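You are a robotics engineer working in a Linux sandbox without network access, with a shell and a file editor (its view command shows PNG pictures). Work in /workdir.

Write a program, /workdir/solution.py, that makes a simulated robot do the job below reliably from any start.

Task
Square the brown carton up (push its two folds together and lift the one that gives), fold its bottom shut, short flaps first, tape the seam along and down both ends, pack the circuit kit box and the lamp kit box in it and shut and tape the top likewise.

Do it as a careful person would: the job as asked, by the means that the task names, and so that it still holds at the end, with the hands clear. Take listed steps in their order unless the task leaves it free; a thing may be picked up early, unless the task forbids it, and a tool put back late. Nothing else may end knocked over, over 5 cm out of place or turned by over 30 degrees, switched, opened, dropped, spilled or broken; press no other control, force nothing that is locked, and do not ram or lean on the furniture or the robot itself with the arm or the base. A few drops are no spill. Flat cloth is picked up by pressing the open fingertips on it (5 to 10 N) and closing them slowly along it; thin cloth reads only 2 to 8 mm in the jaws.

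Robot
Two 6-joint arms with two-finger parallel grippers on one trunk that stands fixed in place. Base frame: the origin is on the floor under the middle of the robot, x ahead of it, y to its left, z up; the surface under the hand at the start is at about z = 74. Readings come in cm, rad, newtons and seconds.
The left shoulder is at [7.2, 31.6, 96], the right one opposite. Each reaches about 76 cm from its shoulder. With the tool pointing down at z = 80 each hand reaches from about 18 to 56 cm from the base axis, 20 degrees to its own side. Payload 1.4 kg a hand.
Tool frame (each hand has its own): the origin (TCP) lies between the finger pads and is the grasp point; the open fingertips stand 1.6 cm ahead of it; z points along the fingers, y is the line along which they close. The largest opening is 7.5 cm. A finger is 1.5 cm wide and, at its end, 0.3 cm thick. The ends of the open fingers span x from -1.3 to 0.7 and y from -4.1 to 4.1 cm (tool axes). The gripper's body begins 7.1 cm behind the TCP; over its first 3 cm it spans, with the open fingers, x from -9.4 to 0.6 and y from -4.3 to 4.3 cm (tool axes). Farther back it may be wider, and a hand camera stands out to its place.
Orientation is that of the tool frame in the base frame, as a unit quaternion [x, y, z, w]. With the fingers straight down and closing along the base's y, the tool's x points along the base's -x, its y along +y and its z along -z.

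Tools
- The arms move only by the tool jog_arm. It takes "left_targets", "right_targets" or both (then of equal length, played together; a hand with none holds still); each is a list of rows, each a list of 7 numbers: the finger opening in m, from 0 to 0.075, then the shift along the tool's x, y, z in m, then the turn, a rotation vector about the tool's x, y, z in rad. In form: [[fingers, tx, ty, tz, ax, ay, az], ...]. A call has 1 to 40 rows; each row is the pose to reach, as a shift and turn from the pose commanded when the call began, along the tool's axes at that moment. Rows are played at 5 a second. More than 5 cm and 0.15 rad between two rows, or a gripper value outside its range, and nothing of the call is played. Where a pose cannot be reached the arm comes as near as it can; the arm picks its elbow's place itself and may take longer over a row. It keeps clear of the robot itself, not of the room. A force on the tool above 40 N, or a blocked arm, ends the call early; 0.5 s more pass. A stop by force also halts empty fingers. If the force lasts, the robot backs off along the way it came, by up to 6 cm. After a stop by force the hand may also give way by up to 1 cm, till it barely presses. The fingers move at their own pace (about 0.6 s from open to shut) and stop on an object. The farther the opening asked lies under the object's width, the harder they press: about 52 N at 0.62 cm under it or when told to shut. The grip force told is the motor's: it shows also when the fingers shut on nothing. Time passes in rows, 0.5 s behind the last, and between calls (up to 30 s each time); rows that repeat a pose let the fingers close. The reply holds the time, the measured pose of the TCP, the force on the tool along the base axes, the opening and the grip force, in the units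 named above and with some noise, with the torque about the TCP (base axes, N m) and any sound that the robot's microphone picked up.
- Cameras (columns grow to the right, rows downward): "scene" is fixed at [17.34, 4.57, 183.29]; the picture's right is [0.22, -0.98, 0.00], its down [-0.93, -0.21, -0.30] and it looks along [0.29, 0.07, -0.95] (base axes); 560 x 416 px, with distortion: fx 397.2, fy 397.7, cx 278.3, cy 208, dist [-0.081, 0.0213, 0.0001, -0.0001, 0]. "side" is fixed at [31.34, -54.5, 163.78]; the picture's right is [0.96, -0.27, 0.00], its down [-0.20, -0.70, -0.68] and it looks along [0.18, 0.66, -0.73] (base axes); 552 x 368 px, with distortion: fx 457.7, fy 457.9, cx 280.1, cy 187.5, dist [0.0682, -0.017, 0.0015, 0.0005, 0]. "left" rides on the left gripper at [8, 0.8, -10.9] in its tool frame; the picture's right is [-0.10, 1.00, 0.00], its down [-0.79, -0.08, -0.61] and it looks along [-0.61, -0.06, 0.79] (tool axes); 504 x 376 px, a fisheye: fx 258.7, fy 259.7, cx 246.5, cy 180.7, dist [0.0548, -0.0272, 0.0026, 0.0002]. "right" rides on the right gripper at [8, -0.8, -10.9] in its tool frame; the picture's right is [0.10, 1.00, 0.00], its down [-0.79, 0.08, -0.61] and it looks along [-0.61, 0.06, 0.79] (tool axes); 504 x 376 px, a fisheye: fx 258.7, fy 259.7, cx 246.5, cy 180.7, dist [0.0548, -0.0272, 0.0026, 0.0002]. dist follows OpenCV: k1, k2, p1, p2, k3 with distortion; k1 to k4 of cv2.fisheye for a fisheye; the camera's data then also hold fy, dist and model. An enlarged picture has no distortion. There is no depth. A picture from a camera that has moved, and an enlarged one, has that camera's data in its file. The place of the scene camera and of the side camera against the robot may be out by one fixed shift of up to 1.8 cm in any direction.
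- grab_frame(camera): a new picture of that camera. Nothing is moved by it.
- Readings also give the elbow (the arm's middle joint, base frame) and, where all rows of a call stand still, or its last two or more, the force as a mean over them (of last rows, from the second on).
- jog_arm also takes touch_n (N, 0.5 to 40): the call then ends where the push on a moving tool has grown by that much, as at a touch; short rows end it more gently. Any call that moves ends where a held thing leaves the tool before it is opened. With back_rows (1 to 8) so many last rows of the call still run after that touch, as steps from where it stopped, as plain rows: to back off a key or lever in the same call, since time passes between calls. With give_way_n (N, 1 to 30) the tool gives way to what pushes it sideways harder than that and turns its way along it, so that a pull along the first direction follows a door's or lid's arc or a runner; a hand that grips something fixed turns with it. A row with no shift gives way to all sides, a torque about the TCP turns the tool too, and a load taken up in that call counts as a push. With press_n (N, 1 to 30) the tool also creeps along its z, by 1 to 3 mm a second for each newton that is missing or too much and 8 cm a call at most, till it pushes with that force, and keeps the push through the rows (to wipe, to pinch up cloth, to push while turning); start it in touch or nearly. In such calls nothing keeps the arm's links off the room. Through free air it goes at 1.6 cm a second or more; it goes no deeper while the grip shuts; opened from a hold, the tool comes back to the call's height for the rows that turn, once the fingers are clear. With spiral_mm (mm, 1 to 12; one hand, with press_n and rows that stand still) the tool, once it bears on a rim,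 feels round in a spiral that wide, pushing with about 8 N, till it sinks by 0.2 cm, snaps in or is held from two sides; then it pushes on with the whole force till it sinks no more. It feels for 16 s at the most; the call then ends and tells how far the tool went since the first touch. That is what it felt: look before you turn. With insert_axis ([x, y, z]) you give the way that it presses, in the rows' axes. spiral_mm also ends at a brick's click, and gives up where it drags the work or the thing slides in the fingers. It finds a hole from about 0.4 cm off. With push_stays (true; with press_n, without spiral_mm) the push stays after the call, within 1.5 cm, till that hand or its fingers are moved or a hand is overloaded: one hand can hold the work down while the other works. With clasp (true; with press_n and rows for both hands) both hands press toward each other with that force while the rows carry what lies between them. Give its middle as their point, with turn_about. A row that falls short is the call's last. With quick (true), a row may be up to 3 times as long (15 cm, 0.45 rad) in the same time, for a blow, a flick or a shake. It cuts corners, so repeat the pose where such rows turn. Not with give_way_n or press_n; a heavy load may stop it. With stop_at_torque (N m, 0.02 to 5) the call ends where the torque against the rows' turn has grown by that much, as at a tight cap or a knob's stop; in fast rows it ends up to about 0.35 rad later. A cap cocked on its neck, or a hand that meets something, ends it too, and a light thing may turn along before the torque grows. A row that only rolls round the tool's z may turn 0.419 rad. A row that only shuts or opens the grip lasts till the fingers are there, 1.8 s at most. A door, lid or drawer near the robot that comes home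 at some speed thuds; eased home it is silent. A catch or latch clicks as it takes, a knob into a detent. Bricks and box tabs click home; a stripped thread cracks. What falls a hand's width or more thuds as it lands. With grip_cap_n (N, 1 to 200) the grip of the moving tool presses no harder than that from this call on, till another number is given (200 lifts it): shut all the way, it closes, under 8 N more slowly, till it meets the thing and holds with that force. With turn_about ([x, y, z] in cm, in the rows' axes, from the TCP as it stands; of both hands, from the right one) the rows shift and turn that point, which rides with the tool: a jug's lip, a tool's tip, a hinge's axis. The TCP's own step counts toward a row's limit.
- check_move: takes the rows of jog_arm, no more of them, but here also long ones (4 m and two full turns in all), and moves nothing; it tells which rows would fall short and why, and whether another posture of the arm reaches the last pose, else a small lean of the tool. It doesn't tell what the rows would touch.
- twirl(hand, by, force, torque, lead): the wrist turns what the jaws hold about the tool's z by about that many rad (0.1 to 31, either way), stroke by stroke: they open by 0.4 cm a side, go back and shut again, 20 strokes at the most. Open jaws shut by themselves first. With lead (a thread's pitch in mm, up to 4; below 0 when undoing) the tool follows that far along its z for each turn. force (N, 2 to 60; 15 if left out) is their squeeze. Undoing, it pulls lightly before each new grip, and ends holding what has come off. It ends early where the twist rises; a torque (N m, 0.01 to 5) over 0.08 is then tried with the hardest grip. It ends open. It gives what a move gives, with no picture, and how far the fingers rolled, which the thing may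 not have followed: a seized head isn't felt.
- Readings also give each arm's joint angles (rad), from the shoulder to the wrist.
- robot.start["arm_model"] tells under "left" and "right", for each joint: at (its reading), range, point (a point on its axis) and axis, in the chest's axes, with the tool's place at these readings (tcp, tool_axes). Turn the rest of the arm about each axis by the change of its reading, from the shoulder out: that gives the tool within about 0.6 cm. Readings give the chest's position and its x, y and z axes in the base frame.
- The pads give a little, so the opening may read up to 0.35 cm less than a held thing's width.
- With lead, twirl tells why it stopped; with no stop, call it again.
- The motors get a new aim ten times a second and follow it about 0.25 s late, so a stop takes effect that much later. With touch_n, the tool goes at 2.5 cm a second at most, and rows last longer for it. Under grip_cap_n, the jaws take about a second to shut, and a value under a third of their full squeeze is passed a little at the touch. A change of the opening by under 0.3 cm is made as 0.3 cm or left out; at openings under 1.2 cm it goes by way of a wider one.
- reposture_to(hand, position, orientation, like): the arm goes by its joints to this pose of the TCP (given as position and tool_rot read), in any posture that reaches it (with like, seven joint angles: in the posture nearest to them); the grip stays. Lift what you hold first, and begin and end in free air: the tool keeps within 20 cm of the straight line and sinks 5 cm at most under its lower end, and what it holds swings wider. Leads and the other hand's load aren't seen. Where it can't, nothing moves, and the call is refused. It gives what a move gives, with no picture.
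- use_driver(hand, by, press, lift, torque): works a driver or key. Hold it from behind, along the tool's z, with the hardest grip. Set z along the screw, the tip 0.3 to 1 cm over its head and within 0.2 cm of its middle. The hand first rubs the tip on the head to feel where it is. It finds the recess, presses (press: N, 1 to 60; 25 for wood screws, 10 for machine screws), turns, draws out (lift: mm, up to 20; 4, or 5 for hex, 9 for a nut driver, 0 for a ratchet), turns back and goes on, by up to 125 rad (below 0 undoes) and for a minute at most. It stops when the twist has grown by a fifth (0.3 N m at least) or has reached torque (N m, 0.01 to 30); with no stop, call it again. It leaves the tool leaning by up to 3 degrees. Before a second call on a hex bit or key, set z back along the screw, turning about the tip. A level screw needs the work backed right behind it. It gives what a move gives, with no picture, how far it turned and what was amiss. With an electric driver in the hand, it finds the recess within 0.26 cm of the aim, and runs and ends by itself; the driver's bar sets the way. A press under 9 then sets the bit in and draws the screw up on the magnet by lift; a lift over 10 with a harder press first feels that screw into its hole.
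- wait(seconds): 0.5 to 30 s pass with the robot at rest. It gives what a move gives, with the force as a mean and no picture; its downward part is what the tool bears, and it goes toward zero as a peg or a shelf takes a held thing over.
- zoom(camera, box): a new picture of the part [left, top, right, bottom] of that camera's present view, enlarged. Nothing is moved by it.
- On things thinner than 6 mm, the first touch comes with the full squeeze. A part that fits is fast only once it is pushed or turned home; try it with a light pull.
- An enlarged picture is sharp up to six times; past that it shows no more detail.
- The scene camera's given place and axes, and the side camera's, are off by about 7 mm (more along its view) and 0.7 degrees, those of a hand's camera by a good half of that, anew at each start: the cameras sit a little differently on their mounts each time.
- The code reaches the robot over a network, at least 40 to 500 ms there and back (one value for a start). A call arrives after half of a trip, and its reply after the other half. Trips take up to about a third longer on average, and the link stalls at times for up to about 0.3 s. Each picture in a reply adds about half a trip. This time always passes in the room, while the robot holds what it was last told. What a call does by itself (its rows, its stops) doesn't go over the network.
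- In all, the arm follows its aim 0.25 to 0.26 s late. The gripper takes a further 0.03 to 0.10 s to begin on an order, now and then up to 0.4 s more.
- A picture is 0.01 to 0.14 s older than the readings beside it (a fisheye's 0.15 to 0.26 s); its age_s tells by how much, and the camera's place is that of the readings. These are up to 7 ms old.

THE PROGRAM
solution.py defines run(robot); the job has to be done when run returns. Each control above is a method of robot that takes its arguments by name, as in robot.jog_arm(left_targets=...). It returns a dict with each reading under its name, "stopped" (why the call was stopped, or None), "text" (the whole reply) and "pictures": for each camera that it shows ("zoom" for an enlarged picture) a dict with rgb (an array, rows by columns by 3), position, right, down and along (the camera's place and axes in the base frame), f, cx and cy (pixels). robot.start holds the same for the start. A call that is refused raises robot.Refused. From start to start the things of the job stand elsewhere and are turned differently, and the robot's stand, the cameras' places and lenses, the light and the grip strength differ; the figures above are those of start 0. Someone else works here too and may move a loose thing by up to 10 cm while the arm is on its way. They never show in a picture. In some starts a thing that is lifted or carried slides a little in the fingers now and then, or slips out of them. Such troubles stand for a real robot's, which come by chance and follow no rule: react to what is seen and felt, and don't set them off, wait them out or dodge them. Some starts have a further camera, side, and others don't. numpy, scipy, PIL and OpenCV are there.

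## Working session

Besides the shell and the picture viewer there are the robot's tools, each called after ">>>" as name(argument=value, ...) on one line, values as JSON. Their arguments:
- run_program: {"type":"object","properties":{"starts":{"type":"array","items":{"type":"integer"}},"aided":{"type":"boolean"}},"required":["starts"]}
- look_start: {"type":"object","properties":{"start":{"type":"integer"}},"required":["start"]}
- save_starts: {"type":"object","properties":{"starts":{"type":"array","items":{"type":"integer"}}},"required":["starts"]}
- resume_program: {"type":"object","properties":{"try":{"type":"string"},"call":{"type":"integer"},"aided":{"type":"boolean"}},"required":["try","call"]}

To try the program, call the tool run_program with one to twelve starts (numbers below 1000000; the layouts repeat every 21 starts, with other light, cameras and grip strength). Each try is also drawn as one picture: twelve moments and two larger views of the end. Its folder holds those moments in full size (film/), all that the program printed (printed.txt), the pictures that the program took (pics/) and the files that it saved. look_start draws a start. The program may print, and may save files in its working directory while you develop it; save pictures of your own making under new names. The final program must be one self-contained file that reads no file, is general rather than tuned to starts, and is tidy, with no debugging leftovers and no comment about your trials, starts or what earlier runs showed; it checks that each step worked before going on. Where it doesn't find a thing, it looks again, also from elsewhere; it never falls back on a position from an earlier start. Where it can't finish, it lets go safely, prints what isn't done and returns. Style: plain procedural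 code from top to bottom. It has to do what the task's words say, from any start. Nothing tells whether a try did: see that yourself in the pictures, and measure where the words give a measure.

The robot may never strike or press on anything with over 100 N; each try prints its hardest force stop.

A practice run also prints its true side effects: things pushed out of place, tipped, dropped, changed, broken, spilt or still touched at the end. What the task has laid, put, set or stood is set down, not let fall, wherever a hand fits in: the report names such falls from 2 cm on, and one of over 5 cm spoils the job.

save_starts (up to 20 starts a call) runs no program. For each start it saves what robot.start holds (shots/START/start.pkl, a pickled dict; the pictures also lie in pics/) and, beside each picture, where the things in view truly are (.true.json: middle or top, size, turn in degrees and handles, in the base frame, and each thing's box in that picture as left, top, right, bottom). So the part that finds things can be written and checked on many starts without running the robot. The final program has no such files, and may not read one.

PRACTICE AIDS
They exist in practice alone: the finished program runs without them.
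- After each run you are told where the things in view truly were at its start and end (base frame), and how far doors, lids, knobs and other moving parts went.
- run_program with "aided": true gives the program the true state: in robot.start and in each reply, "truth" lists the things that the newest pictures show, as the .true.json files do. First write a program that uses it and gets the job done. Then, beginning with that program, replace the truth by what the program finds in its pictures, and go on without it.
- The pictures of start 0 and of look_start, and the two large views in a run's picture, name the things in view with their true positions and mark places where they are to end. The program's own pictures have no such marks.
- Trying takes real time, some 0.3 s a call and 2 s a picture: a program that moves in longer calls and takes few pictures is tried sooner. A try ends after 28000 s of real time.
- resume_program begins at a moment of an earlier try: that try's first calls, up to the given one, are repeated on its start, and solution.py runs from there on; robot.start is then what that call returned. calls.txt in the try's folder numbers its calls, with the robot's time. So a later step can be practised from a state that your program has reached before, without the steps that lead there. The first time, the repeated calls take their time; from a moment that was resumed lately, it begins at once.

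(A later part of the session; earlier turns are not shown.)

```bash
cd /workdir; cat src/steps.py src/kits.py src/dev.py
```

```text
# ---------------------------------------------------------------- the job

def unmoved():
    """Look whether the carton and the things round it are still where they were."""
    before, aims = PLACE["carton"], [arm["aim"] for arm in ARM.values()]
    strayed = take_stock()
    find("carton")
    parked = any(arm["aim"] is not aim for arm, aim in zip(ARM.values(), aims))
    return not strayed and not parked and (np.abs(PLACE["carton"] - before) < [1, 1, 4]).all()


def square_up():
    flat, angle, heights = SHAPES["carton"], 0, itertools.cycle((0.9, 0.7, 1.1))
    for _ in range(12):
        if angle:
            C = placed(*PLACE["carton"], 7.65) @ inv(LYING)
            take_hold(C, angle)
        else:
            park(*HANDS)
            SHAPES["carton"] = flat
            take_stock()
            find("carton")
            place = squaring_place()
            make_room(place)
            if not unmoved() or np.abs(place - PLACE["carton"]).max() > 1 and not drag(place):
                continue
            C = find("carton")
            travel(left=backstop(C, -20, 3)[:2], right=cage(C, 20, 4, 10)[:2])
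            if not unmoved():
                continue
            C = placed(*PLACE["carton"])
            if not open_up(C, next(heights)):
                continue
        lean_over(C, angle, 4)
        PLACE["carton"], SHAPES["carton"] = place_of(C @ LYING), tube(90)
        park(*HANDS)
        angle = wall_angle()
        if angle > 85:
            return
        if not angle:
            PLACE["carton"] = place_of(C)
    raise Stuck("the carton did not open")


def fold_shut(farthest):
    take_stock()
    see_flaps(0, (0, 0))
    fold_short(farthest)
    pinch_corner(deck())
    expect(0.12 < ARM["right"]["gap"] < 0.8 or DRY, "the short flaps did not fold")
    take_stock(())
    swing_round(taping_place()[0] - [0, 0.5, 2])
    see_flaps(70, (27, 0))
    for _ in range(3):
        if fold_first():
            fold_second()
            if min(see_flaps(70, (46, 46))) > 25:
                return
        else:
            press_far_flap(farthest)
            see_flaps(70, (27, 0))
    raise Stuck("the long flaps did not fold")


def tape_shut():
    on_far_wall = False
    for _ in range(4):
        take_stock()
        line_up()
        hold_shut()
        see_flaps(90, (90, 90))
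        try:
            take_gun()
            on_far_wall |= tape()
            put_back("right", STATE["home"])
        except Dropped:
            STATE["dropped"] = True
            after_drop("right")
            move(left=raised("left", ARM["left"]["aim"], 8), step=1.5, fresh=True)
        if well_taped() and on_far_wall:
            return
    raise Stuck("the tape does not run all along the seam and down both ends")


def fill():
    take_stock()
    turn_over()
    see_flaps(0, (0, 0))
    park("left")
    take_stock()
    slide(packing_place())
    pack()
    slide(folding_place()[0])


def stand_clear():
    """Set down whatever is held, let go of the carton and take the hands away."""
    for hand, arm in ARM.items():
        with contextlib.suppress(Stuck, STATE["robot"].Refused):
            if arm.get("held"):
                move(**{hand: raised(hand, arm["aim"], 10)}, step=1, fresh=True)
                put_back(hand)
            elif arm["grip"] < 2:
                move(**{hand: (arm["aim"], 2)}, hold=2)
            park(hand)


def run(robot):
    steps = [("find the things", calibrate), ("square the carton up", square_up), ("stand it bottom up", stand_up),
             ("fold the bottom shut", lambda: fold_shut(135)), ("tape the bottom", tape_shut), ("pack the kit boxes", fill),
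             ("fold the top shut", lambda: fold_shut(118)), ("tape the top", tape_shut)]
    begin(robot)
    steps = steps[S.get("step", 0):] #D
    try:
        while steps:
            S["step"] = 8 - len(steps); print(f"==== [{S['n']}] {steps[0][0]}") #D
            steps[0][1]()
            steps.pop(0)
    except (Stuck, robot.Refused) as trouble:
        print(f"Stopped: {trouble}. Not done: {', '.join(name for name, _ in steps)}.")
        builtins.print(f"Stopped: {trouble}. Not done: {', '.join(name for name, _ in steps)}.") #D
        stand_clear()


# ---------------------------------------------------------------- kit boxes

KITS = ("circuit kit box", "lamp kit box")


def expect(condition, trouble):
    if not condition:
        raise Stuck(trouble)


def confirm(name, hand):
    """Look at a thing from a hand that hovers over it; tell whether it is still where it was."""
    pictures = (look_at(name), look(hand))
    for loose in (1, 5):
        seen = [locate([picture], SHAPES[name], PLACE[name], loose) for picture in pictures]
        print("  confirm", name, *(None if place is None else f1(place - PLACE[name], 2) for place in seen)) #D
        seen = [place for place in seen if place is not None]
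        if seen:
            if (np.abs(seen - PLACE[name]) > [2, 2, 10]).any():
                break
            PLACE[name] = seen[-1] if loose == 1 else PLACE[name]
            return True
    return False


def take(hand, name, grasp, opening, width, squeeze):
    """Close a hand on a thing that lies on the table; tell whether it is held."""
    STATE.update(busy=name, width=width) #D
    travel(**{hand: (raised(hand, placed(*PLACE[name]) @ grasp, 7), opening)})
    if not confirm(name, hand):
        return False
    T = placed(*PLACE[name]) @ grasp
    move(**{hand: raised(hand, T, 5.5)}, step=1, hold=1, learn=[hand])
    stopped = move(**{hand: T}, step=0.8, hold=1, touch_n=22)
    if not stopped:
        settle(hand, rounds=1, within=0.3)
        move(**{hand: (T, 0)}, hold=6, grip_cap_n=squeeze)
        show("gripped", [hand]) #D
        if abs(ARM[hand]["gap"] - width) < 0.6:
            ARM[hand]["held"] = {"name": name, "grasp": grasp, "opening": opening}
            return True
        move(**{hand: (T, opening)}, hold=3)
    move(**{hand: raised(hand, T, 7)}, step=1.5, fresh=True, grip_cap_n=200)
    return False


def let_go(hand, opening, rise=7):
    T = ARM[hand]["aim"]
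    ARM[hand].update(load=(0.0, np.zeros(3)), held=None)
    move(**{hand: T})
    move(**{hand: (T, opening)}, hold=3)
    move(**{hand: raised(hand, T, rise)}, step=1.5, fresh=True, grip_cap_n=200)
    STATE.update(busy=None, width=0) #D


def put_back(hand, place=None):
    """Set down what a hand holds at a place, or else where it was taken from."""
    held = ARM[hand]["held"]
    place = PLACE[held["name"]] if place is None else place
    P = placed(*place) @ held["grasp"]
    move(**{hand: swing(hand, ARM[hand]["aim"], raised(hand, P, 14)) + [frame(2.5 * UP) @ P]}, hold=1, fresh=True)
    settle(hand, rounds=2)
    move(**{hand: frame(-0.2 * UP) @ P}, step=0.5, hold=1)
    let_go(hand, held["opening"], 12)
    PLACE[held["name"]] = place


def after_drop(hand):
    """Take a hand that has lost its load up and away, without closing it on anything."""
    print("DROPPED", S["n"], f1(ARM[hand]["pose"][:3, 3])) #D
    move(**{hand: (raised(hand, ARM[hand]["aim"], 8), 6)}, step=1.5, fresh=True, grip_cap_n=200)
    STATE.update(busy=None, width=0) #D
    park(hand)


def kit_grasp(flip, pitch, along):
    return frame([0, 0, 0], rot("z", flip)) @ frame([along, 0, 3.9 + max(0, 38 - pitch) / 8], tool(0, pitch))


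def take_kit(hand, name, grasp):
    """Grip a kit box, gently enough not to crush it; tell whether it is held."""
    if take(hand, name, grasp, 7.3, 4.7, 30):
        ARM[hand]["load"] = (2.0, inv(grasp)[:3, 3])
    return bool(ARM[hand].get("held"))


def kit_rim(T):
    return rim(T @ frame(3 * UP), 8, 2.4)


def in_work_area(place):
    """How deep a kit box at a place lies in the part of the table where the standing carton is moved about."""
    return max(0, -distance(kit_rim(placed(*place)), [(placed(42, -4, 0), np.array([19, 25, 50]))]))


def kit_way(name, place, hand, grasp):
    """A kit box's straight way to a place, and the least height at which it and the hand pass over everything."""
    way = [placed(*(PLACE[name] + s * (place - PLACE[name]))) for s in np.linspace(0, 1, 9)]
    others = obstacles(name)
    for height in (2.5, 8.5, 20):
        over = [frame(height * UP) @ T for T in way]
        if min(distance(rim(T, 8, 2.4), others) for T in over) > 1.2 and min(clear(hand, T @ grasp, 5, others) for T in over[1:-1]) > 1:
            break
    return way, height


def relay(name, hand, unfit):
    """The best grasp and new place by which one hand can set a kit box down elsewhere, and how good they are."""
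    A, others = placed(*PLACE[name]), obstacles(name)
    grasps = [((90 - pitch) / 15 + abs(along) / 2, kit_grasp(flip, pitch, along))
              for flip in (0, 180) for pitch in (85, 70, 55, 45, 35, 28) for along in (0, -3, -5.5, -7)]
    grasp, easy = choose(grasps, lambda g, least: ease(hand, [A @ g, frame(3 * UP) @ A @ g], 7.5, others, least))
    if easy < 0:
        return -np.inf, hand, grasp, None

    def score(place, least):
        B, least = placed(*place), max(least, -150)
        fits = min(5 * room(kit_rim(B)), 4 * distance(kit_rim(B), others) - 4)
        if fits > max(least, 0):
            fits = min(fits, ease(hand, [B @ grasp], 7.5, others, max(least, 0)))
        if fits <= max(least, 0):
            return -np.inf
        fits -= unfit(place)
        return fits - (kit_way(name, place, hand, grasp)[1] / 5) ** 2 if fits > least else fits

    turned = place_of(A @ frame([0, 0, 0], grasp[:3, :3] @ TOOL0.T))[2]
    options = []
    for x, y in itertools.product(range(30, 72, 3), range(-60, 62, 3)):
        outward = np.degrees(np.arctan2(y - BASE[hand][1], x - BASE[hand][0]))
        for turn in ((outward + off - turned + 180) % 360 - 180 for off in (0, -25, 25, -50, 50)):
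            options.append((np.hypot(*(A[:2, 3] - [x, y])) / 8 + abs(turn) / 90, np.array([x, y, PLACE[name][2] + turn])))
    place, fits = choose(options, score)
    return fits + min(easy, 6), hand, grasp, place


def shift_kit(name, unfit):
    """Carry a kit box low over the table, to the place that unfit(place) finds least fault with."""
    find(name)
    fits, hand, grasp, place = max((relay(name, hand, unfit) for hand in HANDS), key=lambda plan: plan[0])
    expect(place is not None, f"the {name} cannot be moved")
    print("shift", name, hand, f1(PLACE[name]), "->", f1(place), "margin", round(fits), "h", kit_way(name, place, hand, grasp)[1], "p", round(np.degrees(np.arcsin(-grasp[2, 2])))) #D
    if take_kit(hand, name, grasp):
        way, height = kit_way(name, place, hand, grasp)
        try:
            move(**{hand: [raised(hand, T @ grasp, height) for T in way] + [raised(hand, way[-1] @ grasp, 1.2)]}, step=2, hold=1, fresh=True)
            show("carried", [hand]) #D
            move(**{hand: raised(hand, way[-1] @ grasp, -0.1)}, step=0.5, hold=1, learn=[hand])
            let_go(hand, 7.3)
            PLACE[name] = place
        except Dropped:
            after_drop(hand)
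    park(hand)
    find(name)


import time, pickle, builtins, os
np.set_printoptions(precision=2, suppress=True, linewidth=150)
LOG = open("log.txt", "a"); DRY = bool(os.environ.get("DRY"))
def print(*a): builtins.print(*a, file=LOG, flush=True)
PICS = False; S = STATE; KEPT = ("ARM", "MOUNT", "TINT", "PLACE", "SHAPES")
def f1(v, n=1): return ",".join(f"{x:.{n}f}" for x in v)
def seen(r):
    if "truth" in r:
        S.setdefault("truth", {}).update({t["name"]: t for t in r["truth"]})
        if r.get("pictures"): S["seen"] = {t["name"] for t in r["truth"]}
_begin, _call, _play, _find, _calibrate, _look = begin, call, play, find, calibrate, look
def begin(robot):
    if RESUME:
        import base64
        st = pickle.loads(base64.b64decode(RESUME))
        for k in KEPT: globals()[k].update(st.pop(k))
        for k in list(PLACE):
            if k not in st["placed"]: del PLACE[k]
        S.update(st, robot=robot)
        if not DRY: note(robot.start)
    else: S.update(n=0); _begin(robot)
    seen(robot.start); watch(robot.start)
def watch(r):
    if DRY: return
    for t in r.get("truth", []):
        n = t["name"].replace("red ", "")
        if n not in ("tape gun", "circuit kit box", "lamp kit box", "brown carton"): continue
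        c = np.array(t["centre"]); h = next((h for h in HANDS if (ARM[h].get("held") or {}).get("name") == n), None)
        if h: c = at(inv(ARM[h]["pose"]), mine(c))
        old = S.setdefault("watch", {}).get(n); key = h or "-"
        if old and old[0] == key:
            d = np.linalg.norm(c - old[1])
            if d < (1.3 if h else 1.0): continue
            if n == "brown carton" and abs(c[2] - old[1][2]) > 3 and S.get("step") not in (1, 2, 5): print(f"[{S['n']}] ** carton tipped")
            if h or n != "brown carton" or min(np.linalg.norm(ARM[k]["pose"][:3, 3] - c) for k in HANDS) > 28 and d > 2:
                if n not in S.get("packed", []) or h: print(f"[{S['n']}] ** {n} {'slid in hand' if h else 'moved'} {f1(c - old[1])} tilt {t.get('tilt')}")
        S["watch"][n] = (key, c)
def record():
    with open("states.pkl", "ab") as f: pickle.dump({**{k: v for k, v in S.items() if k != "robot"}, **{k: globals()[k] for k in KEPT}, "placed": list(PLACE)}, f)
def call(name, **kw):
    record(); S["n"] += 1
    r = _call(name, **kw); seen(r); watch(r)
    for h in HANDS:
        if h + "_ft_torque" in r: ARM[h]["torque"] = np.array(r[h + "_ft_torque"])
    if r.get("heard") and "rip" not in str(r["heard"]): print(f"[{S['n']}] heard", r["heard"])
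    if r.get("stopped") and "as was asked" not in r["stopped"]: print(f"[{S['n']}] STOP", r["stopped"][:150])
    return r
def play(path, options):
    for h, rows in path.items():
        m = min(margin(h, r["aim"]) for r in rows); c = min(clear(h, r["aim"], r["grip"], [b for n in PLACE if n not in ("carton", S.get("busy")) for b in boxes_of(n)]) for r in rows)
        if m < 1 or c < 0.3: print(f"!! [{S['n']}] {h} margin {m:.1f} clear {c:.1f}", np.degrees(reading_for(h, min((r["aim"] for r in rows), key=lambda T: margin(h, T)))[0]).round())
    n = len(next(iter(path.values())))
    g = min(hand_gap(a["sent"], b["sent"], a["grip"], b["grip"]) for a, b in zip(*(path.get(h, [ARM[h]] * n) for h in HANDS)))
    if g < 3.1: print(f"!! [{S['n']}] hands {g:.1f}")
    return _play(path, options)
def find(name, hands=HANDS):
    if DRY: return placed(*PLACE[name])
    n = S["n"]; old = PLACE.get(name); T = _find(name, hands)
    if S["n"] - n > 1 and old is not None: print(f"[{S['n']}] find {name} took {S['n'] - n} calls", f1(old), "->", f1(PLACE[name]))
    return T
_locate = locate
def locate(p, s, g, *a): return np.array(g, float) if DRY else _locate(p, s, g, *a)
def look(*a, **k): return None if DRY else _look(*a, **k)
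def calibrate():
    if DRY:
        L = pickle.load(open("/workdir/layouts.pkl", "rb"))[int(os.environ["DRY"]) % 21]; PLACE.update(L["places"]); S["room"] = L["room"]; park(*HANDS); return
    _calibrate(); print(f"[{S['n']}] calibrated", *(f1(np.degrees(ARM[h]["zero"])) for h in HANDS), *map(f1, PLACE.values()))
    if "brown carton back wall" in S.get("truth", {}):
        b = S["truth"]["brown carton back wall"]; y = np.degrees(np.arctan2(b["axis"][1], b["axis"][0])) + 90
        S["G"] = placed(*PLACE["carton"]) @ frame([7.5, 0, 0], rot("z", .55)) @ inv(placed(*b["centre"][:2], y))
def mine(p): return at(S.get("G", np.eye(4)), p)
def show(tag="", hands=HANDS):
    out = f"[{S['n']}] {tag} "
    for h in hands:
        h = {"l": "left", "r": "right"}.get(h, h); a = ARM[h]
        out += f"{h[0].upper()} {f1(a['pose'][:3,3])} e{f1(miss(h))}/{np.degrees(apart(a['pose'],a['aim'])[1]):.0f} F{f1(a['force'],0)} g{a['gap']:.1f} "
    print(out)
def parts(tag=""):
    T = S.get("truth", {})
    if "brown carton" not in T: return
    g = lambda n: f"{T['brown carton ' + n]['now']:.0f}" if 'brown carton ' + n in S.get("seen", T) else "-"
    c = T["brown carton"]
    print(f"[{S['n']}] {tag}", f"c {f1(cframe()[0])} y{c['yaw']:.0f} t{c['tilt']}", "wall", g("right wall"), g("left wall"),
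          *(e[0] + "(lrfb) " + " ".join(g(f"{s} {e} flap") for s in ("left", "right", "front", "back")) for e in ("bottom", "top")))
def cframe():
    a, b = S["truth"]["brown carton"], S["truth"]["brown carton back wall"]
    return mine((np.array(a["centre"]) + b["centre"]) / 2), a["yaw"]
def snap(tag="", P=None, rad=24):
    if DRY: return
    if PICS: look("scene", bounds("carton")[0][:3, 3] if P is None else P, rad)
    parts(tag)
def gun_true(W):
    g = S["truth"]["red tape gun"]; c, h = (at(inv(W), mine(p)) for p in (g["centre"], g["handles"][0]))
    d = h - c; l = np.degrees(np.arctan2(d[0], d[2])) - 9.8; G = gun_at(np.eye(4), 0, 0, l)
    r = c - at(G, [-14.15, 5.2, 0]); r[1] = c[1] - d[1] * 14.15 / 9.3
    m = inv(deck()) @ ARM["right"]["pose"] @ inv(STATE["grasp"])
    return f"roller true {f1(r)} l{l:.0f} read {f1(m[:3,3])} l{np.degrees(np.arctan2(-m[0,0],-m[2,0])):.0f}"
def glook(tag, cam=None, s=-11, rad=10):
    if DRY: return
    W = deck()
    if PICS: look("scene", at(W, [0, 0, 3]), 26)
    if "red tape gun" not in S.get("truth", {}): print(f"[{S['n']}] {tag} {f1(roller(W))}", S["heard"][S.get("told", 0):]); S["told"] = len(S["heard"]); return
    if cam and PICS: look2(cam, at(W, [s, 0, -2]), rad)
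    c, y = cframe(); V = placed(*c[:2], y, S["top"]); V = V if V[:3, 0] @ W[:3, 0] > 0 else V @ frame([0, 0, 0], rot("z", 180))
    print(f"[{S['n']}] {tag} {gun_true(V)} F{f1(ARM['right']['force'] @ W[:3, :3], 0)} dc{f1(at(inv(W), c)[:2])} z{c[2]:.1f} y{y:.0f}", S["heard"][S.get("told", 0):]); S["told"] = len(S["heard"])
def look2(cam, P, rad):
    if DRY: return
    w = SIDE0 or S["robot"].start.get("pictures", {}).get("side")
    if not w: return
    m = project({"eye": given_pose(w), "lens": lens(w)}, P); h = w["f"] * rad / np.linalg.norm(np.subtract(P, w["position"]))
    try: call("zoom", camera="side", box=[int(v) for v in np.clip(np.r_[m - h, m + h], 0, [552, 368] * 2)])
    except S["robot"].Refused: pass
```

```bash
cd /workdir; cat src/square.py src/fold.py
```

```text
# ---------------------------------------------------------------- squaring up

OUTER_PAD = np.array([0.6, -3.75, 1.6])
SIGN = {"left": -1, "right": 1}


def on_sheet(C, hand, spot, height, press=0.0):
    """Shut fingertips on a spot of the flat carton, the hand on its side so that they do not slip."""
    point = at(C, [*spot[:2], height])
    heading = np.degrees(np.arctan2(*(point - BASE[hand])[1::-1]))
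    return tip(point, tool(heading + spot[2], 48, 90 * SIGN[hand])), 0, -press * UP


def backstop(C, x, height, push=0.0, press=0.0):
    """The left fingertips by the left fold."""
    return C @ tip([x, -2, height], tool(35, 48, -90), (-0.9, 0, 1.6)), 0, C[:3, :3] @ [push, 0, -press]


def cage(C, x, height, tilt, push=0.0, press=0.0):
    """The open right hand with one pad by the right fold and the other fingertip over the back wall."""
    return C @ tip([x, -2, height], rot("y", tilt) @ tool(90, 65), OUTER_PAD), 7.5, C[:3, :3] @ [-push, 0, -press], OUTER_PAD


def opened(C, angle, push=0.0, press=0.0):
    a = np.radians(angle)
    return cage(C, 3.2 + 15 * np.cos(a) + 0.3 * np.sin(a), 15 * np.sin(a) - 0.8, 15, push, press)


def backstop_poses(C):
    return [backstop(C, x, h)[0] for x, h in ((-18, 0.4), (-21, 1.5), (-26, 9))]


def in_the_way(box, place):
    """By how much a box is too near the flat carton's way to a place, or the left hand and the leaning wall there."""
    now, C = placed(*PLACE["carton"]), placed(*place)
    free = min(clear("left", T, 0, [box]) for T in backstop_poses(C))
    if sum(apart(now, C)) > 0.01:
        free = min([free] + [distance(rim(blend(now, C, s) @ frame(3 * UP), 18.4, 12.7), [box]) for s in (0.25, 0.5, 0.75, 1)])
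    return max(0, 1.5 - min(free, distance(rim(C @ frame([-21, 0, 3]), 4, 12.7), [box])))


def squaring_place():
    """Where the flat carton is best squared up: where it lies, unless a place nearby is much better."""
    now = PLACE["carton"]
    near = [name for name in KITS if min(np.linalg.norm(PLACE[name][:2] - BASE[hand][:2]) for hand in HANDS) < 62]
    fixed = obstacles("carton", *near)

    def score(place, least):
        C = placed(*place)
        fits = min(5 * room(rim(C @ frame([0, 3.5, 0]), 18.4, 9.2)) + 5, 5 * distance(rim(C @ frame([-3, 0, 3]), 21.4, 12.7), fixed) + 3)
        if fits > least:
            fits = min(fits, ease("left", backstop_poses(C), 0, fixed, least))
        if fits > least:
            fits = min(fits, ease("right", [cage(C, 20, 1, 10)[0], opened(C, 90)[0], opened(C, 135)[0]], 7.5, fixed, least))
        for out in (0, 6):
            if fits > least:
                fits = min(fits, out + ease("right", [frame(-out * C[:3, 1]) @ C @ LYING @ FIRST_PINCH], 4, fixed, least - out))
        return fits - 1.5 * sum(in_the_way(bounds(name), place) > 0.5 for name in near if fits > least)

    options = [(3 + np.hypot(x - now[0], y - now[1]) / 8 + abs(yaw - now[2]) / 30, (x, y, yaw))
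               for x in range(42, 59, 2) for y in range(-26, 12, 2) for yaw in range(-135, -65, 7)]
    place, fits = choose([(0, tuple(now))] + options, score)
    print("square at", f1(now), "->", f1(place), "margin", round(fits)) #D
    return np.array(place, float)


def make_room(place):
    """Set aside the kit boxes that are in the way of the carton and of the left hand."""
    for _ in range(6):
        names = [name for name in KITS if in_the_way(bounds(name), place) > 0.7]
        if not names:
            return
        name = max(names, key=lambda name: np.linalg.norm(PLACE[name][:2] - place[:2]))
        shift_kit(name, lambda spot: 8 * in_the_way(bounds(name, spot), place) + in_work_area(spot))
    raise Stuck("the kit boxes could not be set aside")


def drag(place):
    """Slide the flat carton to a place under the fingertips, unless something has been moved meanwhile; tell whether it was done."""
    A, B, others = placed(*PLACE["carton"]), placed(*place), obstacles("carton")
    way, easy = [blend(A, B, s) for s in (0, 0.5, 1)], {}
    for hand in HANDS:
        for spot in itertools.product((-14, -8, 0, 8, 14), (-9, -3, 3, 9), (0, -20, 20)):
            easy[hand, spot] = ease(hand, [on_sheet(T, hand, spot, 0.8)[0] for T in way], 0, others, 0)

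    def score(spots, least):
        worst = min(easy[key] for key in zip(HANDS, spots))
        for T in way:
            if worst > least:
                worst = min(worst, 5 * hand_gap(*(on_sheet(T, *key, 0.8)[0] for key in zip(HANDS, spots))) - 18)
        return worst

    pairs = itertools.product(*([spot for h, spot in easy if h == hand] for hand in HANDS))
    spots, worst = choose([(60 / np.hypot(a[0] - b[0], a[1] - b[1]) + abs(a[2] + 1j * b[2]) / 20 + np.hypot(a[0] + b[0], a[1] + b[1]) / 20, (a, b))
                           for a, b in pairs if b[0] - a[0] > 7], score)
    print("drag", spots, "margin", round(worst)) #D

    def both(T, *how):
        return {hand: on_sheet(T, hand, spot, *how) for hand, spot in zip(HANDS, spots)}

    travel(**{hand: point[:2] for hand, point in both(A, 5).items()})
    if not unmoved():
        return False
    move(**both(A, 1.5), step=1, hold=1)
    move(**both(A, 0.8, 10), step=0.5, hold=2, learn=HANDS)
    for s in np.linspace(0, 1, 3 + int(np.dot(apart(A, B), [1, 15]) / 5))[1:]:
        move(**both(blend(A, B, s), 0.8, 10), step=1, hold=1, learn=HANDS)
    settle(*HANDS, rounds=2)
    move(**both(B, 6), step=1, fresh=True)
    PLACE["carton"] = place
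    park(*HANDS)
    return True


def open_up(C, height):
    """Push the folds together and lift the right one; tell whether they came nearer to each other."""
    def span():
        return np.linalg.norm(at(ARM["left"]["pose"], [-0.9, 0, 1.6]) - at(ARM["right"]["pose"], OUTER_PAD))

    def tell(tag): print(S["n"], tag, 'L', f1(at(inv(C)@ARM['left']['pose'],[-.9,0,1.6]),2), 'R', f1(at(inv(C)@ARM['right']['pose'],OUTER_PAD),2), 'd', round(span(),2), 'F', f1(ARM['left']['force']@C[:3,:3],0), f1(ARM['right']['force']@C[:3,:3],0)) #D
    move(left=backstop(C, -19.5, 0.7), right=cage(C, 19.5, 1.2, 10), step=1, hold=1)
    move(left=backstop(C, -19.1, 0.35), right=cage(C, 18.8, height, 10), step=0.5, hold=1, learn=HANDS)
    settle(*HANDS, within=0.08)
    tell("near") #D
    move(left=[backstop(C, -19, 0.2, 0, 7), backstop(C, -18.4, 0.2, 8, 7)], right=[cage(C, 18.8, height, 10), cage(C, 18.4, height, 10, 6)], step=0.3, hold=2)
    tell("touch") #D
    for push in (17, 25):
        move(left=backstop(C, -18.4, 0.2, push, 7), right=cage(C, 18.4, height, 10, push), step=0.4, hold=2)
        if span() < 33 and not DRY:
            break
    tell("squeeze"); snap() #D
    flat = span()
    for x, up, press in ((18.1, 3.5, 2), (16.4, 8, 4)):
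        if span() > 32 or DRY:
            move(left=backstop(C, -18.4, 0.2, 25, 6), right=cage(C, x, up, 10, 25, press), step=0.4, hold=2)
            tell("lift"); snap() #D
    if 32 < span() < flat - 0.7 or DRY:
        return True
    if span() > 32:
        move(left=backstop(C, -18.4, 0.2, 20, 6), right=cage(C, 18.4, 1.5, 10, 20), step=0.5, hold=1)
    move(left=[backstop(C, -19, 2.5), backstop(C, -21, 6)], right=[cage(C, 19.5, 3, 10), cage(C, 20, 7, 10)], step=1, fresh=True)
    return False


def lean_over(C, start, seconds):
    """Press the walls on beyond upright and keep them there a while, so that they spring back to square."""
    def tell(tag): print(S["n"], tag, 'L', f1(at(inv(C)@ARM['left']['pose'],[-.9,0,1.6]),2), 'R', f1(at(inv(C)@ARM['right']['pose'],OUTER_PAD),2), 'F', f1(ARM['left']['force']@C[:3,:3],0), f1(ARM['right']['force']@C[:3,:3],0)) #D
    for angle, push in ((45, 13), (62, 8), (78, 5)):
        if angle > start + 8:
            move(left=backstop(C, -18.4, 0.35, push), right=[opened(C, a, push, 3) for a in (angle - 8, angle)], step=0.8, hold=1)
            tell(angle); snap() #D
    move(left=backstop(C, -18.4, 0.35, 4), right=opened(C, 88, 4, 16), step=0.6, hold=1)
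    tell(88); snap() #D
    away = backstop(C, -26, 9)[0]
    move(left=[backstop(C, -21, 1.5), away] + swing("left", away, aside("left", raised("left", away, 9), 25), 3), fresh=True)
    tell("left"); snap() #D
    for angle, rows in ((112, 2), (135, int(5 * seconds))):
        move(right=[opened(C, a, 4, 12) for a in (angle - 11, angle)], step=0.8, hold=rows)
        tell(angle); snap() #D
    move(right=[frame(0.04 * (135 - a) * UP) @ opened(C, a)[0] for a in (125, 110, 95, 85)], step=0.6, fresh=True)
    move(right=shifted("right", 5 * UP + 3 * C[:3, 0]))
    snap("end") #D


def take_hold(C, angle):
    """Bring both hands to the half-opened carton."""
    travel(left=backstop(C, -21, 3)[:2], right=(frame(4 * UP + 2 * C[:3, 0]) @ opened(C, angle)[0], 7.5))
    move(left=backstop(C, -19.5, 0.7), right=frame(UP + C[:3, 0]) @ opened(C, angle)[0], step=1, hold=1, learn=HANDS)
    move(left=backstop(C, -18.6, 0.35), right=opened(C, angle), step=0.5, hold=1, learn=HANDS)


def tube(angle):
    """The opened carton lying on its front wall, with its end walls at an angle to it."""
    lean = 15.2 * np.array([np.cos(np.radians(angle)), 0, np.sin(np.radians(angle))])
    corners = np.array([[-11.1, 0, 0.1], [11.1, 0, 0.1], [11.1, 0, 0.1] + lean, [-11.1, 0, 0.1] + lean])
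    depth = np.array([0, 12.6, 0])
    return {"card": np.array([[p - depth, q - depth, q + depth, p + depth] for p, q in zip(corners, np.roll(corners, 1, axis=0))])}


def wall_angle():
    """Look at the carton that lies on its front wall, and tell how far it is open; 0 if it lies flat."""
    if DRY: S["opens"] = S.get("opens", 0) + 1; PLACE["carton"], SHAPES["carton"] = PLACE["carton"], tube(88); return [60, 88][S["opens"] > 1 or not os.environ.get("TWICE")] #D
    picture = look("scene", placed(*PLACE["carton"], 7)[:3, 3], 30)
    fits = [fit([picture], lambda v: moved(tube(v[3]), v[:3]), [*PLACE["carton"], angle], [3, 3, 10, 15]) for angle in (90, 65, 40, 20)]
    values, doubt, share = max(fits, key=lambda f: f[2] * (f[1][:2].max() < 1.2))
    print("tube", f1(values), f1(doubt, 2), round(share, 2)) #D
    if share < 0.6 or values[3] < 12:
        return 0
    PLACE["carton"], SHAPES["carton"] = values[:3], tube(values[3])
    return values[3]


LYING = frame([-7.45, 0, 7.65])
FLAP_PINCH = frame([4, -9.5, 7.65], tool(135, 0, -90))
FIRST_PINCH = frame([4, -9.5, 7.65], rot("x", -20) @ tool(135, 0, -90))
UPENDED = frame(12.55 * UP, rot("x", -90))


def stand_up():
    """Take the lying carton by its uppermost bottom flap and stand it bottom up."""
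    take_stock()
    STATE["top"] = 17.8
    place, _ = folding_place(lambda place, least: ease("right", [placed(*place) @ UPENDED @ FLAP_PINCH @ frame([0, 0, back]) for back in (0, -5)], 3, [], least))
    C = placed(*PLACE["carton"], 7.65)
    P = C @ FIRST_PINCH
    back = frame(0.8 * UP - 6 * C[:3, 1]) @ P
    travel(right=(back, 4))
    move(right=P, step=1.5, hold=1, learn=HANDS)
    show("at flap", "r") #D
    move(right=[(frame(2 * UP) @ P, 1.5), (frame(6 * UP) @ P, 0)], step=0.8, hold=2)
    show("pinch", "r"); snap() #D
    expect(0.12 < ARM["right"]["gap"] < 0.8 or DRY, "the flap was not caught")
    A, B = ARM["right"]["aim"] @ inv(FLAP_PINCH), placed(*place) @ UPENDED
    move(right=[frame((4 * np.sin(np.pi * s) ** 0.5 + 1.5 * s) * UP) @ blend(A, B, s) @ FLAP_PINCH for s in np.linspace(0.05, 0.999, 12)], hold=1, fresh=True)
    settle("right", rounds=2)
    show("turned", "r"); snap() #D
    move(right=B @ FLAP_PINCH, step=0.5, hold=1)
    move(right=(B @ FLAP_PINCH, 3), hold=2)
    move(right=B @ FLAP_PINCH @ frame([0, 0, -9]))
    PLACE["carton"] = np.array(place, float)
    set_carton(17.8, 0, 0, 0)


# ---------------------------------------------------------------- folding flaps
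# These poses are written in the frame W of the carton's upper face: x runs along the seam toward the right hand's end,
# y toward the long flap that is folded first. Flap angles count from upright.

CREASING = 20


def standing(top, short, first, second):
    """The standing carton with its upper flaps at these angles."""
    faces = list(block([-11.2, -7.7, 0], [11.2, 7.7, top]))
    for turn, angle, hinge, half in ((0, first, 7.6, 11), (180, second, 7.6, 11), (90, short, 11, 7.3), (270, short, 11, 7.3)):
        flap = frame(top * UP, rot("z", turn)) @ frame([0, hinge, 0], rot("x", angle))
        faces.append(at(flap, [[-half, 0, 0], [half, 0, 0], [half, 0, 7.4], [-half, 0, 7.4]]))
    return {"card": np.array(faces)}


def set_carton(top, *flaps):
    STATE["top"], SHAPES["carton"] = top, standing(top, *flaps)


def deck(place=None):
    return placed(*(PLACE["carton"] if place is None else place), STATE["top"])


def see_flaps(short, *guesses):
    """Look at the standing carton, whose long flaps should be near one of these pairs of angles; gives their angles."""
    set_carton(STATE["top"], short, *guesses[0])
    if DRY: return guesses[0] #D
    for _ in range(2):
        picture = look("scene", deck()[:3, 3] - 3 * UP, 26)
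        fits = [fit([picture], lambda v: moved(standing(STATE["top"], short, *v[3:]), v[:3]), [*PLACE["carton"], *guess], [3, 3, 10, 10, 10]) for guess in guesses]
        values, doubt, share = max(fits, key=lambda f: f[2])
        print("flaps", f1(values), f1(doubt, 2), round(share, 2)); parts() #D
        if share > 0.5 and (doubt[:3] < [0.3, 0.3, 1.5]).all():
            PLACE["carton"] = values[:3]
            set_carton(STATE["top"], short, *np.clip(values[3:], 0, 90))
            break
        find("carton")
    return values[3:]


def on_arc(angle, radius, off):
    """How far inward and up from a flap's hinge a point is that lies so far out along the flap and off its outer face."""
    a = np.radians(angle)
    return radius * np.sin(a) - off * np.cos(a), radius * np.cos(a) + off * np.sin(a)


def on_short(W, hand, angle):
    """Shut fingertips on a short flap: aslant at first, so that they do not slip and let the walls skew, then along the seam."""
    inward, up = on_arc(angle, 5.2, 0.4)
    slant = np.clip((85 - angle) / 40, 0, 1)
    R = tool(20 + 38 * slant, 46) if hand == "left" else tool(180 - 58 * slant, 60 - 14 * slant)
    return W @ tip([SIGN[hand] * (11 - inward), 0, up - 0.2], R, (0.3, 0, 1.6)), 0


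def in_corner(W, s, h, roll, opening, off):
    """The right hand with one fingertip in the corner between the short flap and the first long flap, the other outside."""
    return W @ tip([s, 7.45 - off, h], rot("x", roll) @ tool(180, 60), (0.6, opening / 2 + 0.15, 1.6)), opening


def on_wall(W, out, h=-1.5):
    """The open left fingertips by the wall under the second long flap."""
    return W @ tip([3, -7.7 - out, h], tool(90, 25), (-1.0, 0, 1.6)), 7


def astride(W, angle, press=None, side=0.0):
    """The right hand with one fingertip on the first long flap and the other outside its wall."""
    inward, up = on_arc(angle, 5.3, 0.3)
    spot, a = np.array([0.6, 3.15, 1.6]), np.radians(angle)
    force = np.array([0, -np.cos(a), -np.sin(a)]) * (max(0, angle - 25) / 8 if press is None else press) + [0, -side, 0]
    return W @ tip([3, 7.6 - inward, up + 0.2], rot("x", -18) @ tool(180, 55), spot), 5.9, W[:3, :3] @ force, spot


def poke(W, angle):
    """The left fingertips on the second long flap."""
    inward, up = on_arc(angle, 6 - angle / 150, 0.5)
    return W @ tip([3, inward - 7.6, up + 0.2], tool(109, 12 + 0.35 * max(angle, 0))), 0


def across(W, h, opening, press=0.0, s=3.5):
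    """The left fingertips on both sides of the seam."""
    return W @ tip([s, 0, h], tool(165, 35), (0.6, 0, 1.6)), opening, -press * UP


def fold_short(farthest):
    """Fold both short flaps at once, hold them till their creases have set, and keep the left one down."""
    W = deck()
    travel(**{hand: (raised(hand, on_short(W, hand, -25)[0], 3), 0) for hand in HANDS})
    move(**{hand: on_short(W, hand, -20) for hand in HANDS}, hold=1, learn=HANDS)
    for angles in ((0, 15, 30, 45), (55, 65, 77, 90), np.linspace(100, farthest, 3)):
        move(**{hand: [on_short(W, hand, a - SIGN[hand] * max(0, a - 100) / 12) for a in angles] for hand in HANDS}, step=1, hold=1, learn=HANDS)
        show("short"); snap() #D
    call("wait", seconds=CREASING)
    move(left=[on_short(W, "left", a) for a in (100, 92)], right=[on_short(W, "right", 90), raised("right", on_short(W, "right", 70)[0], 7)], step=1.5)


def pinch_corner(W):
    """With the left short flap held down, press the right one down and tip the first long flap over both."""
    move(right=[in_corner(W, 9, 9, 30, 7.5, 1.3), in_corner(W, 7, 4, 30, 7.5, 1.3)], hold=1, fresh=True)
    move(right=in_corner(W, 6, -0.6, 30, 7.5, 1.3), step=1, hold=1, learn=["right"])
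    show("down"); snap() #D
    move(right=[in_corner(W, 6, *way) for way in ((-0.6, 38, 5.5, 0.8), (-0.6, 46, 3.5, 0.5), (-0.4, 48, 2, 0.4), (-0.2, 48, 1.3, 0.4), (0, 48, 0, 0.3))], turn=0.04, hold=3)
    show("pinched"); snap() #D
    T = raised("left", ARM["left"]["aim"] @ frame([0, 0, -8]), 0.5)
    move(left=[T] + swing("left", T, aside("left", raised("left", T, 4), 25), 4), fresh=True)


def swing_round(place):
    """Slide the carton, pinched at its corner, to a place, and let go of it there."""
    A, B = deck(), deck(place)
    move(right=[in_corner(blend(A, B, s), 6, 0, 48, 0, 0.3) for s in np.linspace(0, 1, 7)[1:]], step=2, turn=0.08, hold=1)
    move(right=in_corner(B, 6, 0, 54, 0, 0.3), turn=0.04, hold=1, learn=["right"])
    settle("right", rounds=2)
    call("wait", seconds=CREASING)
    show("swung", "r"); snap() #D
    move(right=[in_corner(B, 6, *way) for way in ((0, 40, 0, 0.3), (0.1, 32, 0, 0.3), (0.3, 30, 2.6, 1.2), (5, 29, 3.5, 4), (9, 29, 3.5, 6.5))], step=1.5, turn=0.08)
    PLACE["carton"] = np.array(place, float)


def fold_first():
    """Fold the first long flap against the left hand; tell whether it went down."""
    W = deck()
    travel(left=on_wall(W, 5, 0), right=(raised("right", astride(W, 0)[0], 5), 5.9))
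    move(left=on_wall(W, 2), right=astride(W, 0), hold=1)
    move(left=on_wall(W, 0), right=astride(W, 15), step=1, hold=1, learn=HANDS)
    show("start"); snap() #D
    move(right=[astride(W, a) for a in (30, 45, 58)], step=0.8, hold=1)
    show("A half"); snap() #D
    if np.linalg.norm(miss("right")) > 2:
        move(left=on_wall(W, 5, 2), right=[astride(W, 15), raised("right", astride(W, 0)[0], 5)], step=1, fresh=True)
        return False
    move(right=[astride(W, 75), astride(W, 90, 12)], step=0.8, hold=1)
    show("A down"); snap() #D
    return True


def press_far_flap(farthest):
    """Crease the far short flap again, which has risen and bars the first long flap."""
    see_flaps(70, (22, 0))
    W, way = deck(), []
    for angle in (70, 90, farthest - 10):
        inward, up = on_arc(angle, 5.2, 0.4)
        way.append(W @ tip([inward - 11, -2, up - 0.2], tool(180, 62), (0.3, 0, 1.6)))
    above = way[0] @ frame([0, 0, -9])
    travel(right=(above, 0))
    move(right=way, step=1, hold=1, learn=["right"])
    call("wait", seconds=CREASING)
    show("far flap", "r"); snap() #D
    move(right=[way[0], above], step=1.5, fresh=True)
    park("right")


def fold_second():
    """Fold the second long flap against the right hand, which holds the first one down, and let both rise."""
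    W = deck()
    move(left=[on_wall(W, 3), poke(W, -25), poke(W, -10)], hold=1, fresh=True)
    for angle, side in ((10, 4), (25, 4), (40, 3), (55, 2), (70, 1), (88, 0)):
        move(left=poke(W, angle), right=astride(W, 90, 12, side), step=0.8, hold=1, learn=["left"])
        settle("left", rounds=1, within=0.3)
        show(f"B{angle}") #D
    snap() #D
    move(left=[poke(W, a) for a in (70, 50, 30)] + [frame(5 * UP - 4 * W[:3, 1]) @ poke(W, 30)[0]],
         right=[astride(W, a, 0) for a in (70, 50, 30)] + [frame(5 * UP + 8 * W[:3, 1]) @ astride(W, 30)[0]], step=1.5, hold=1, fresh=True)
```

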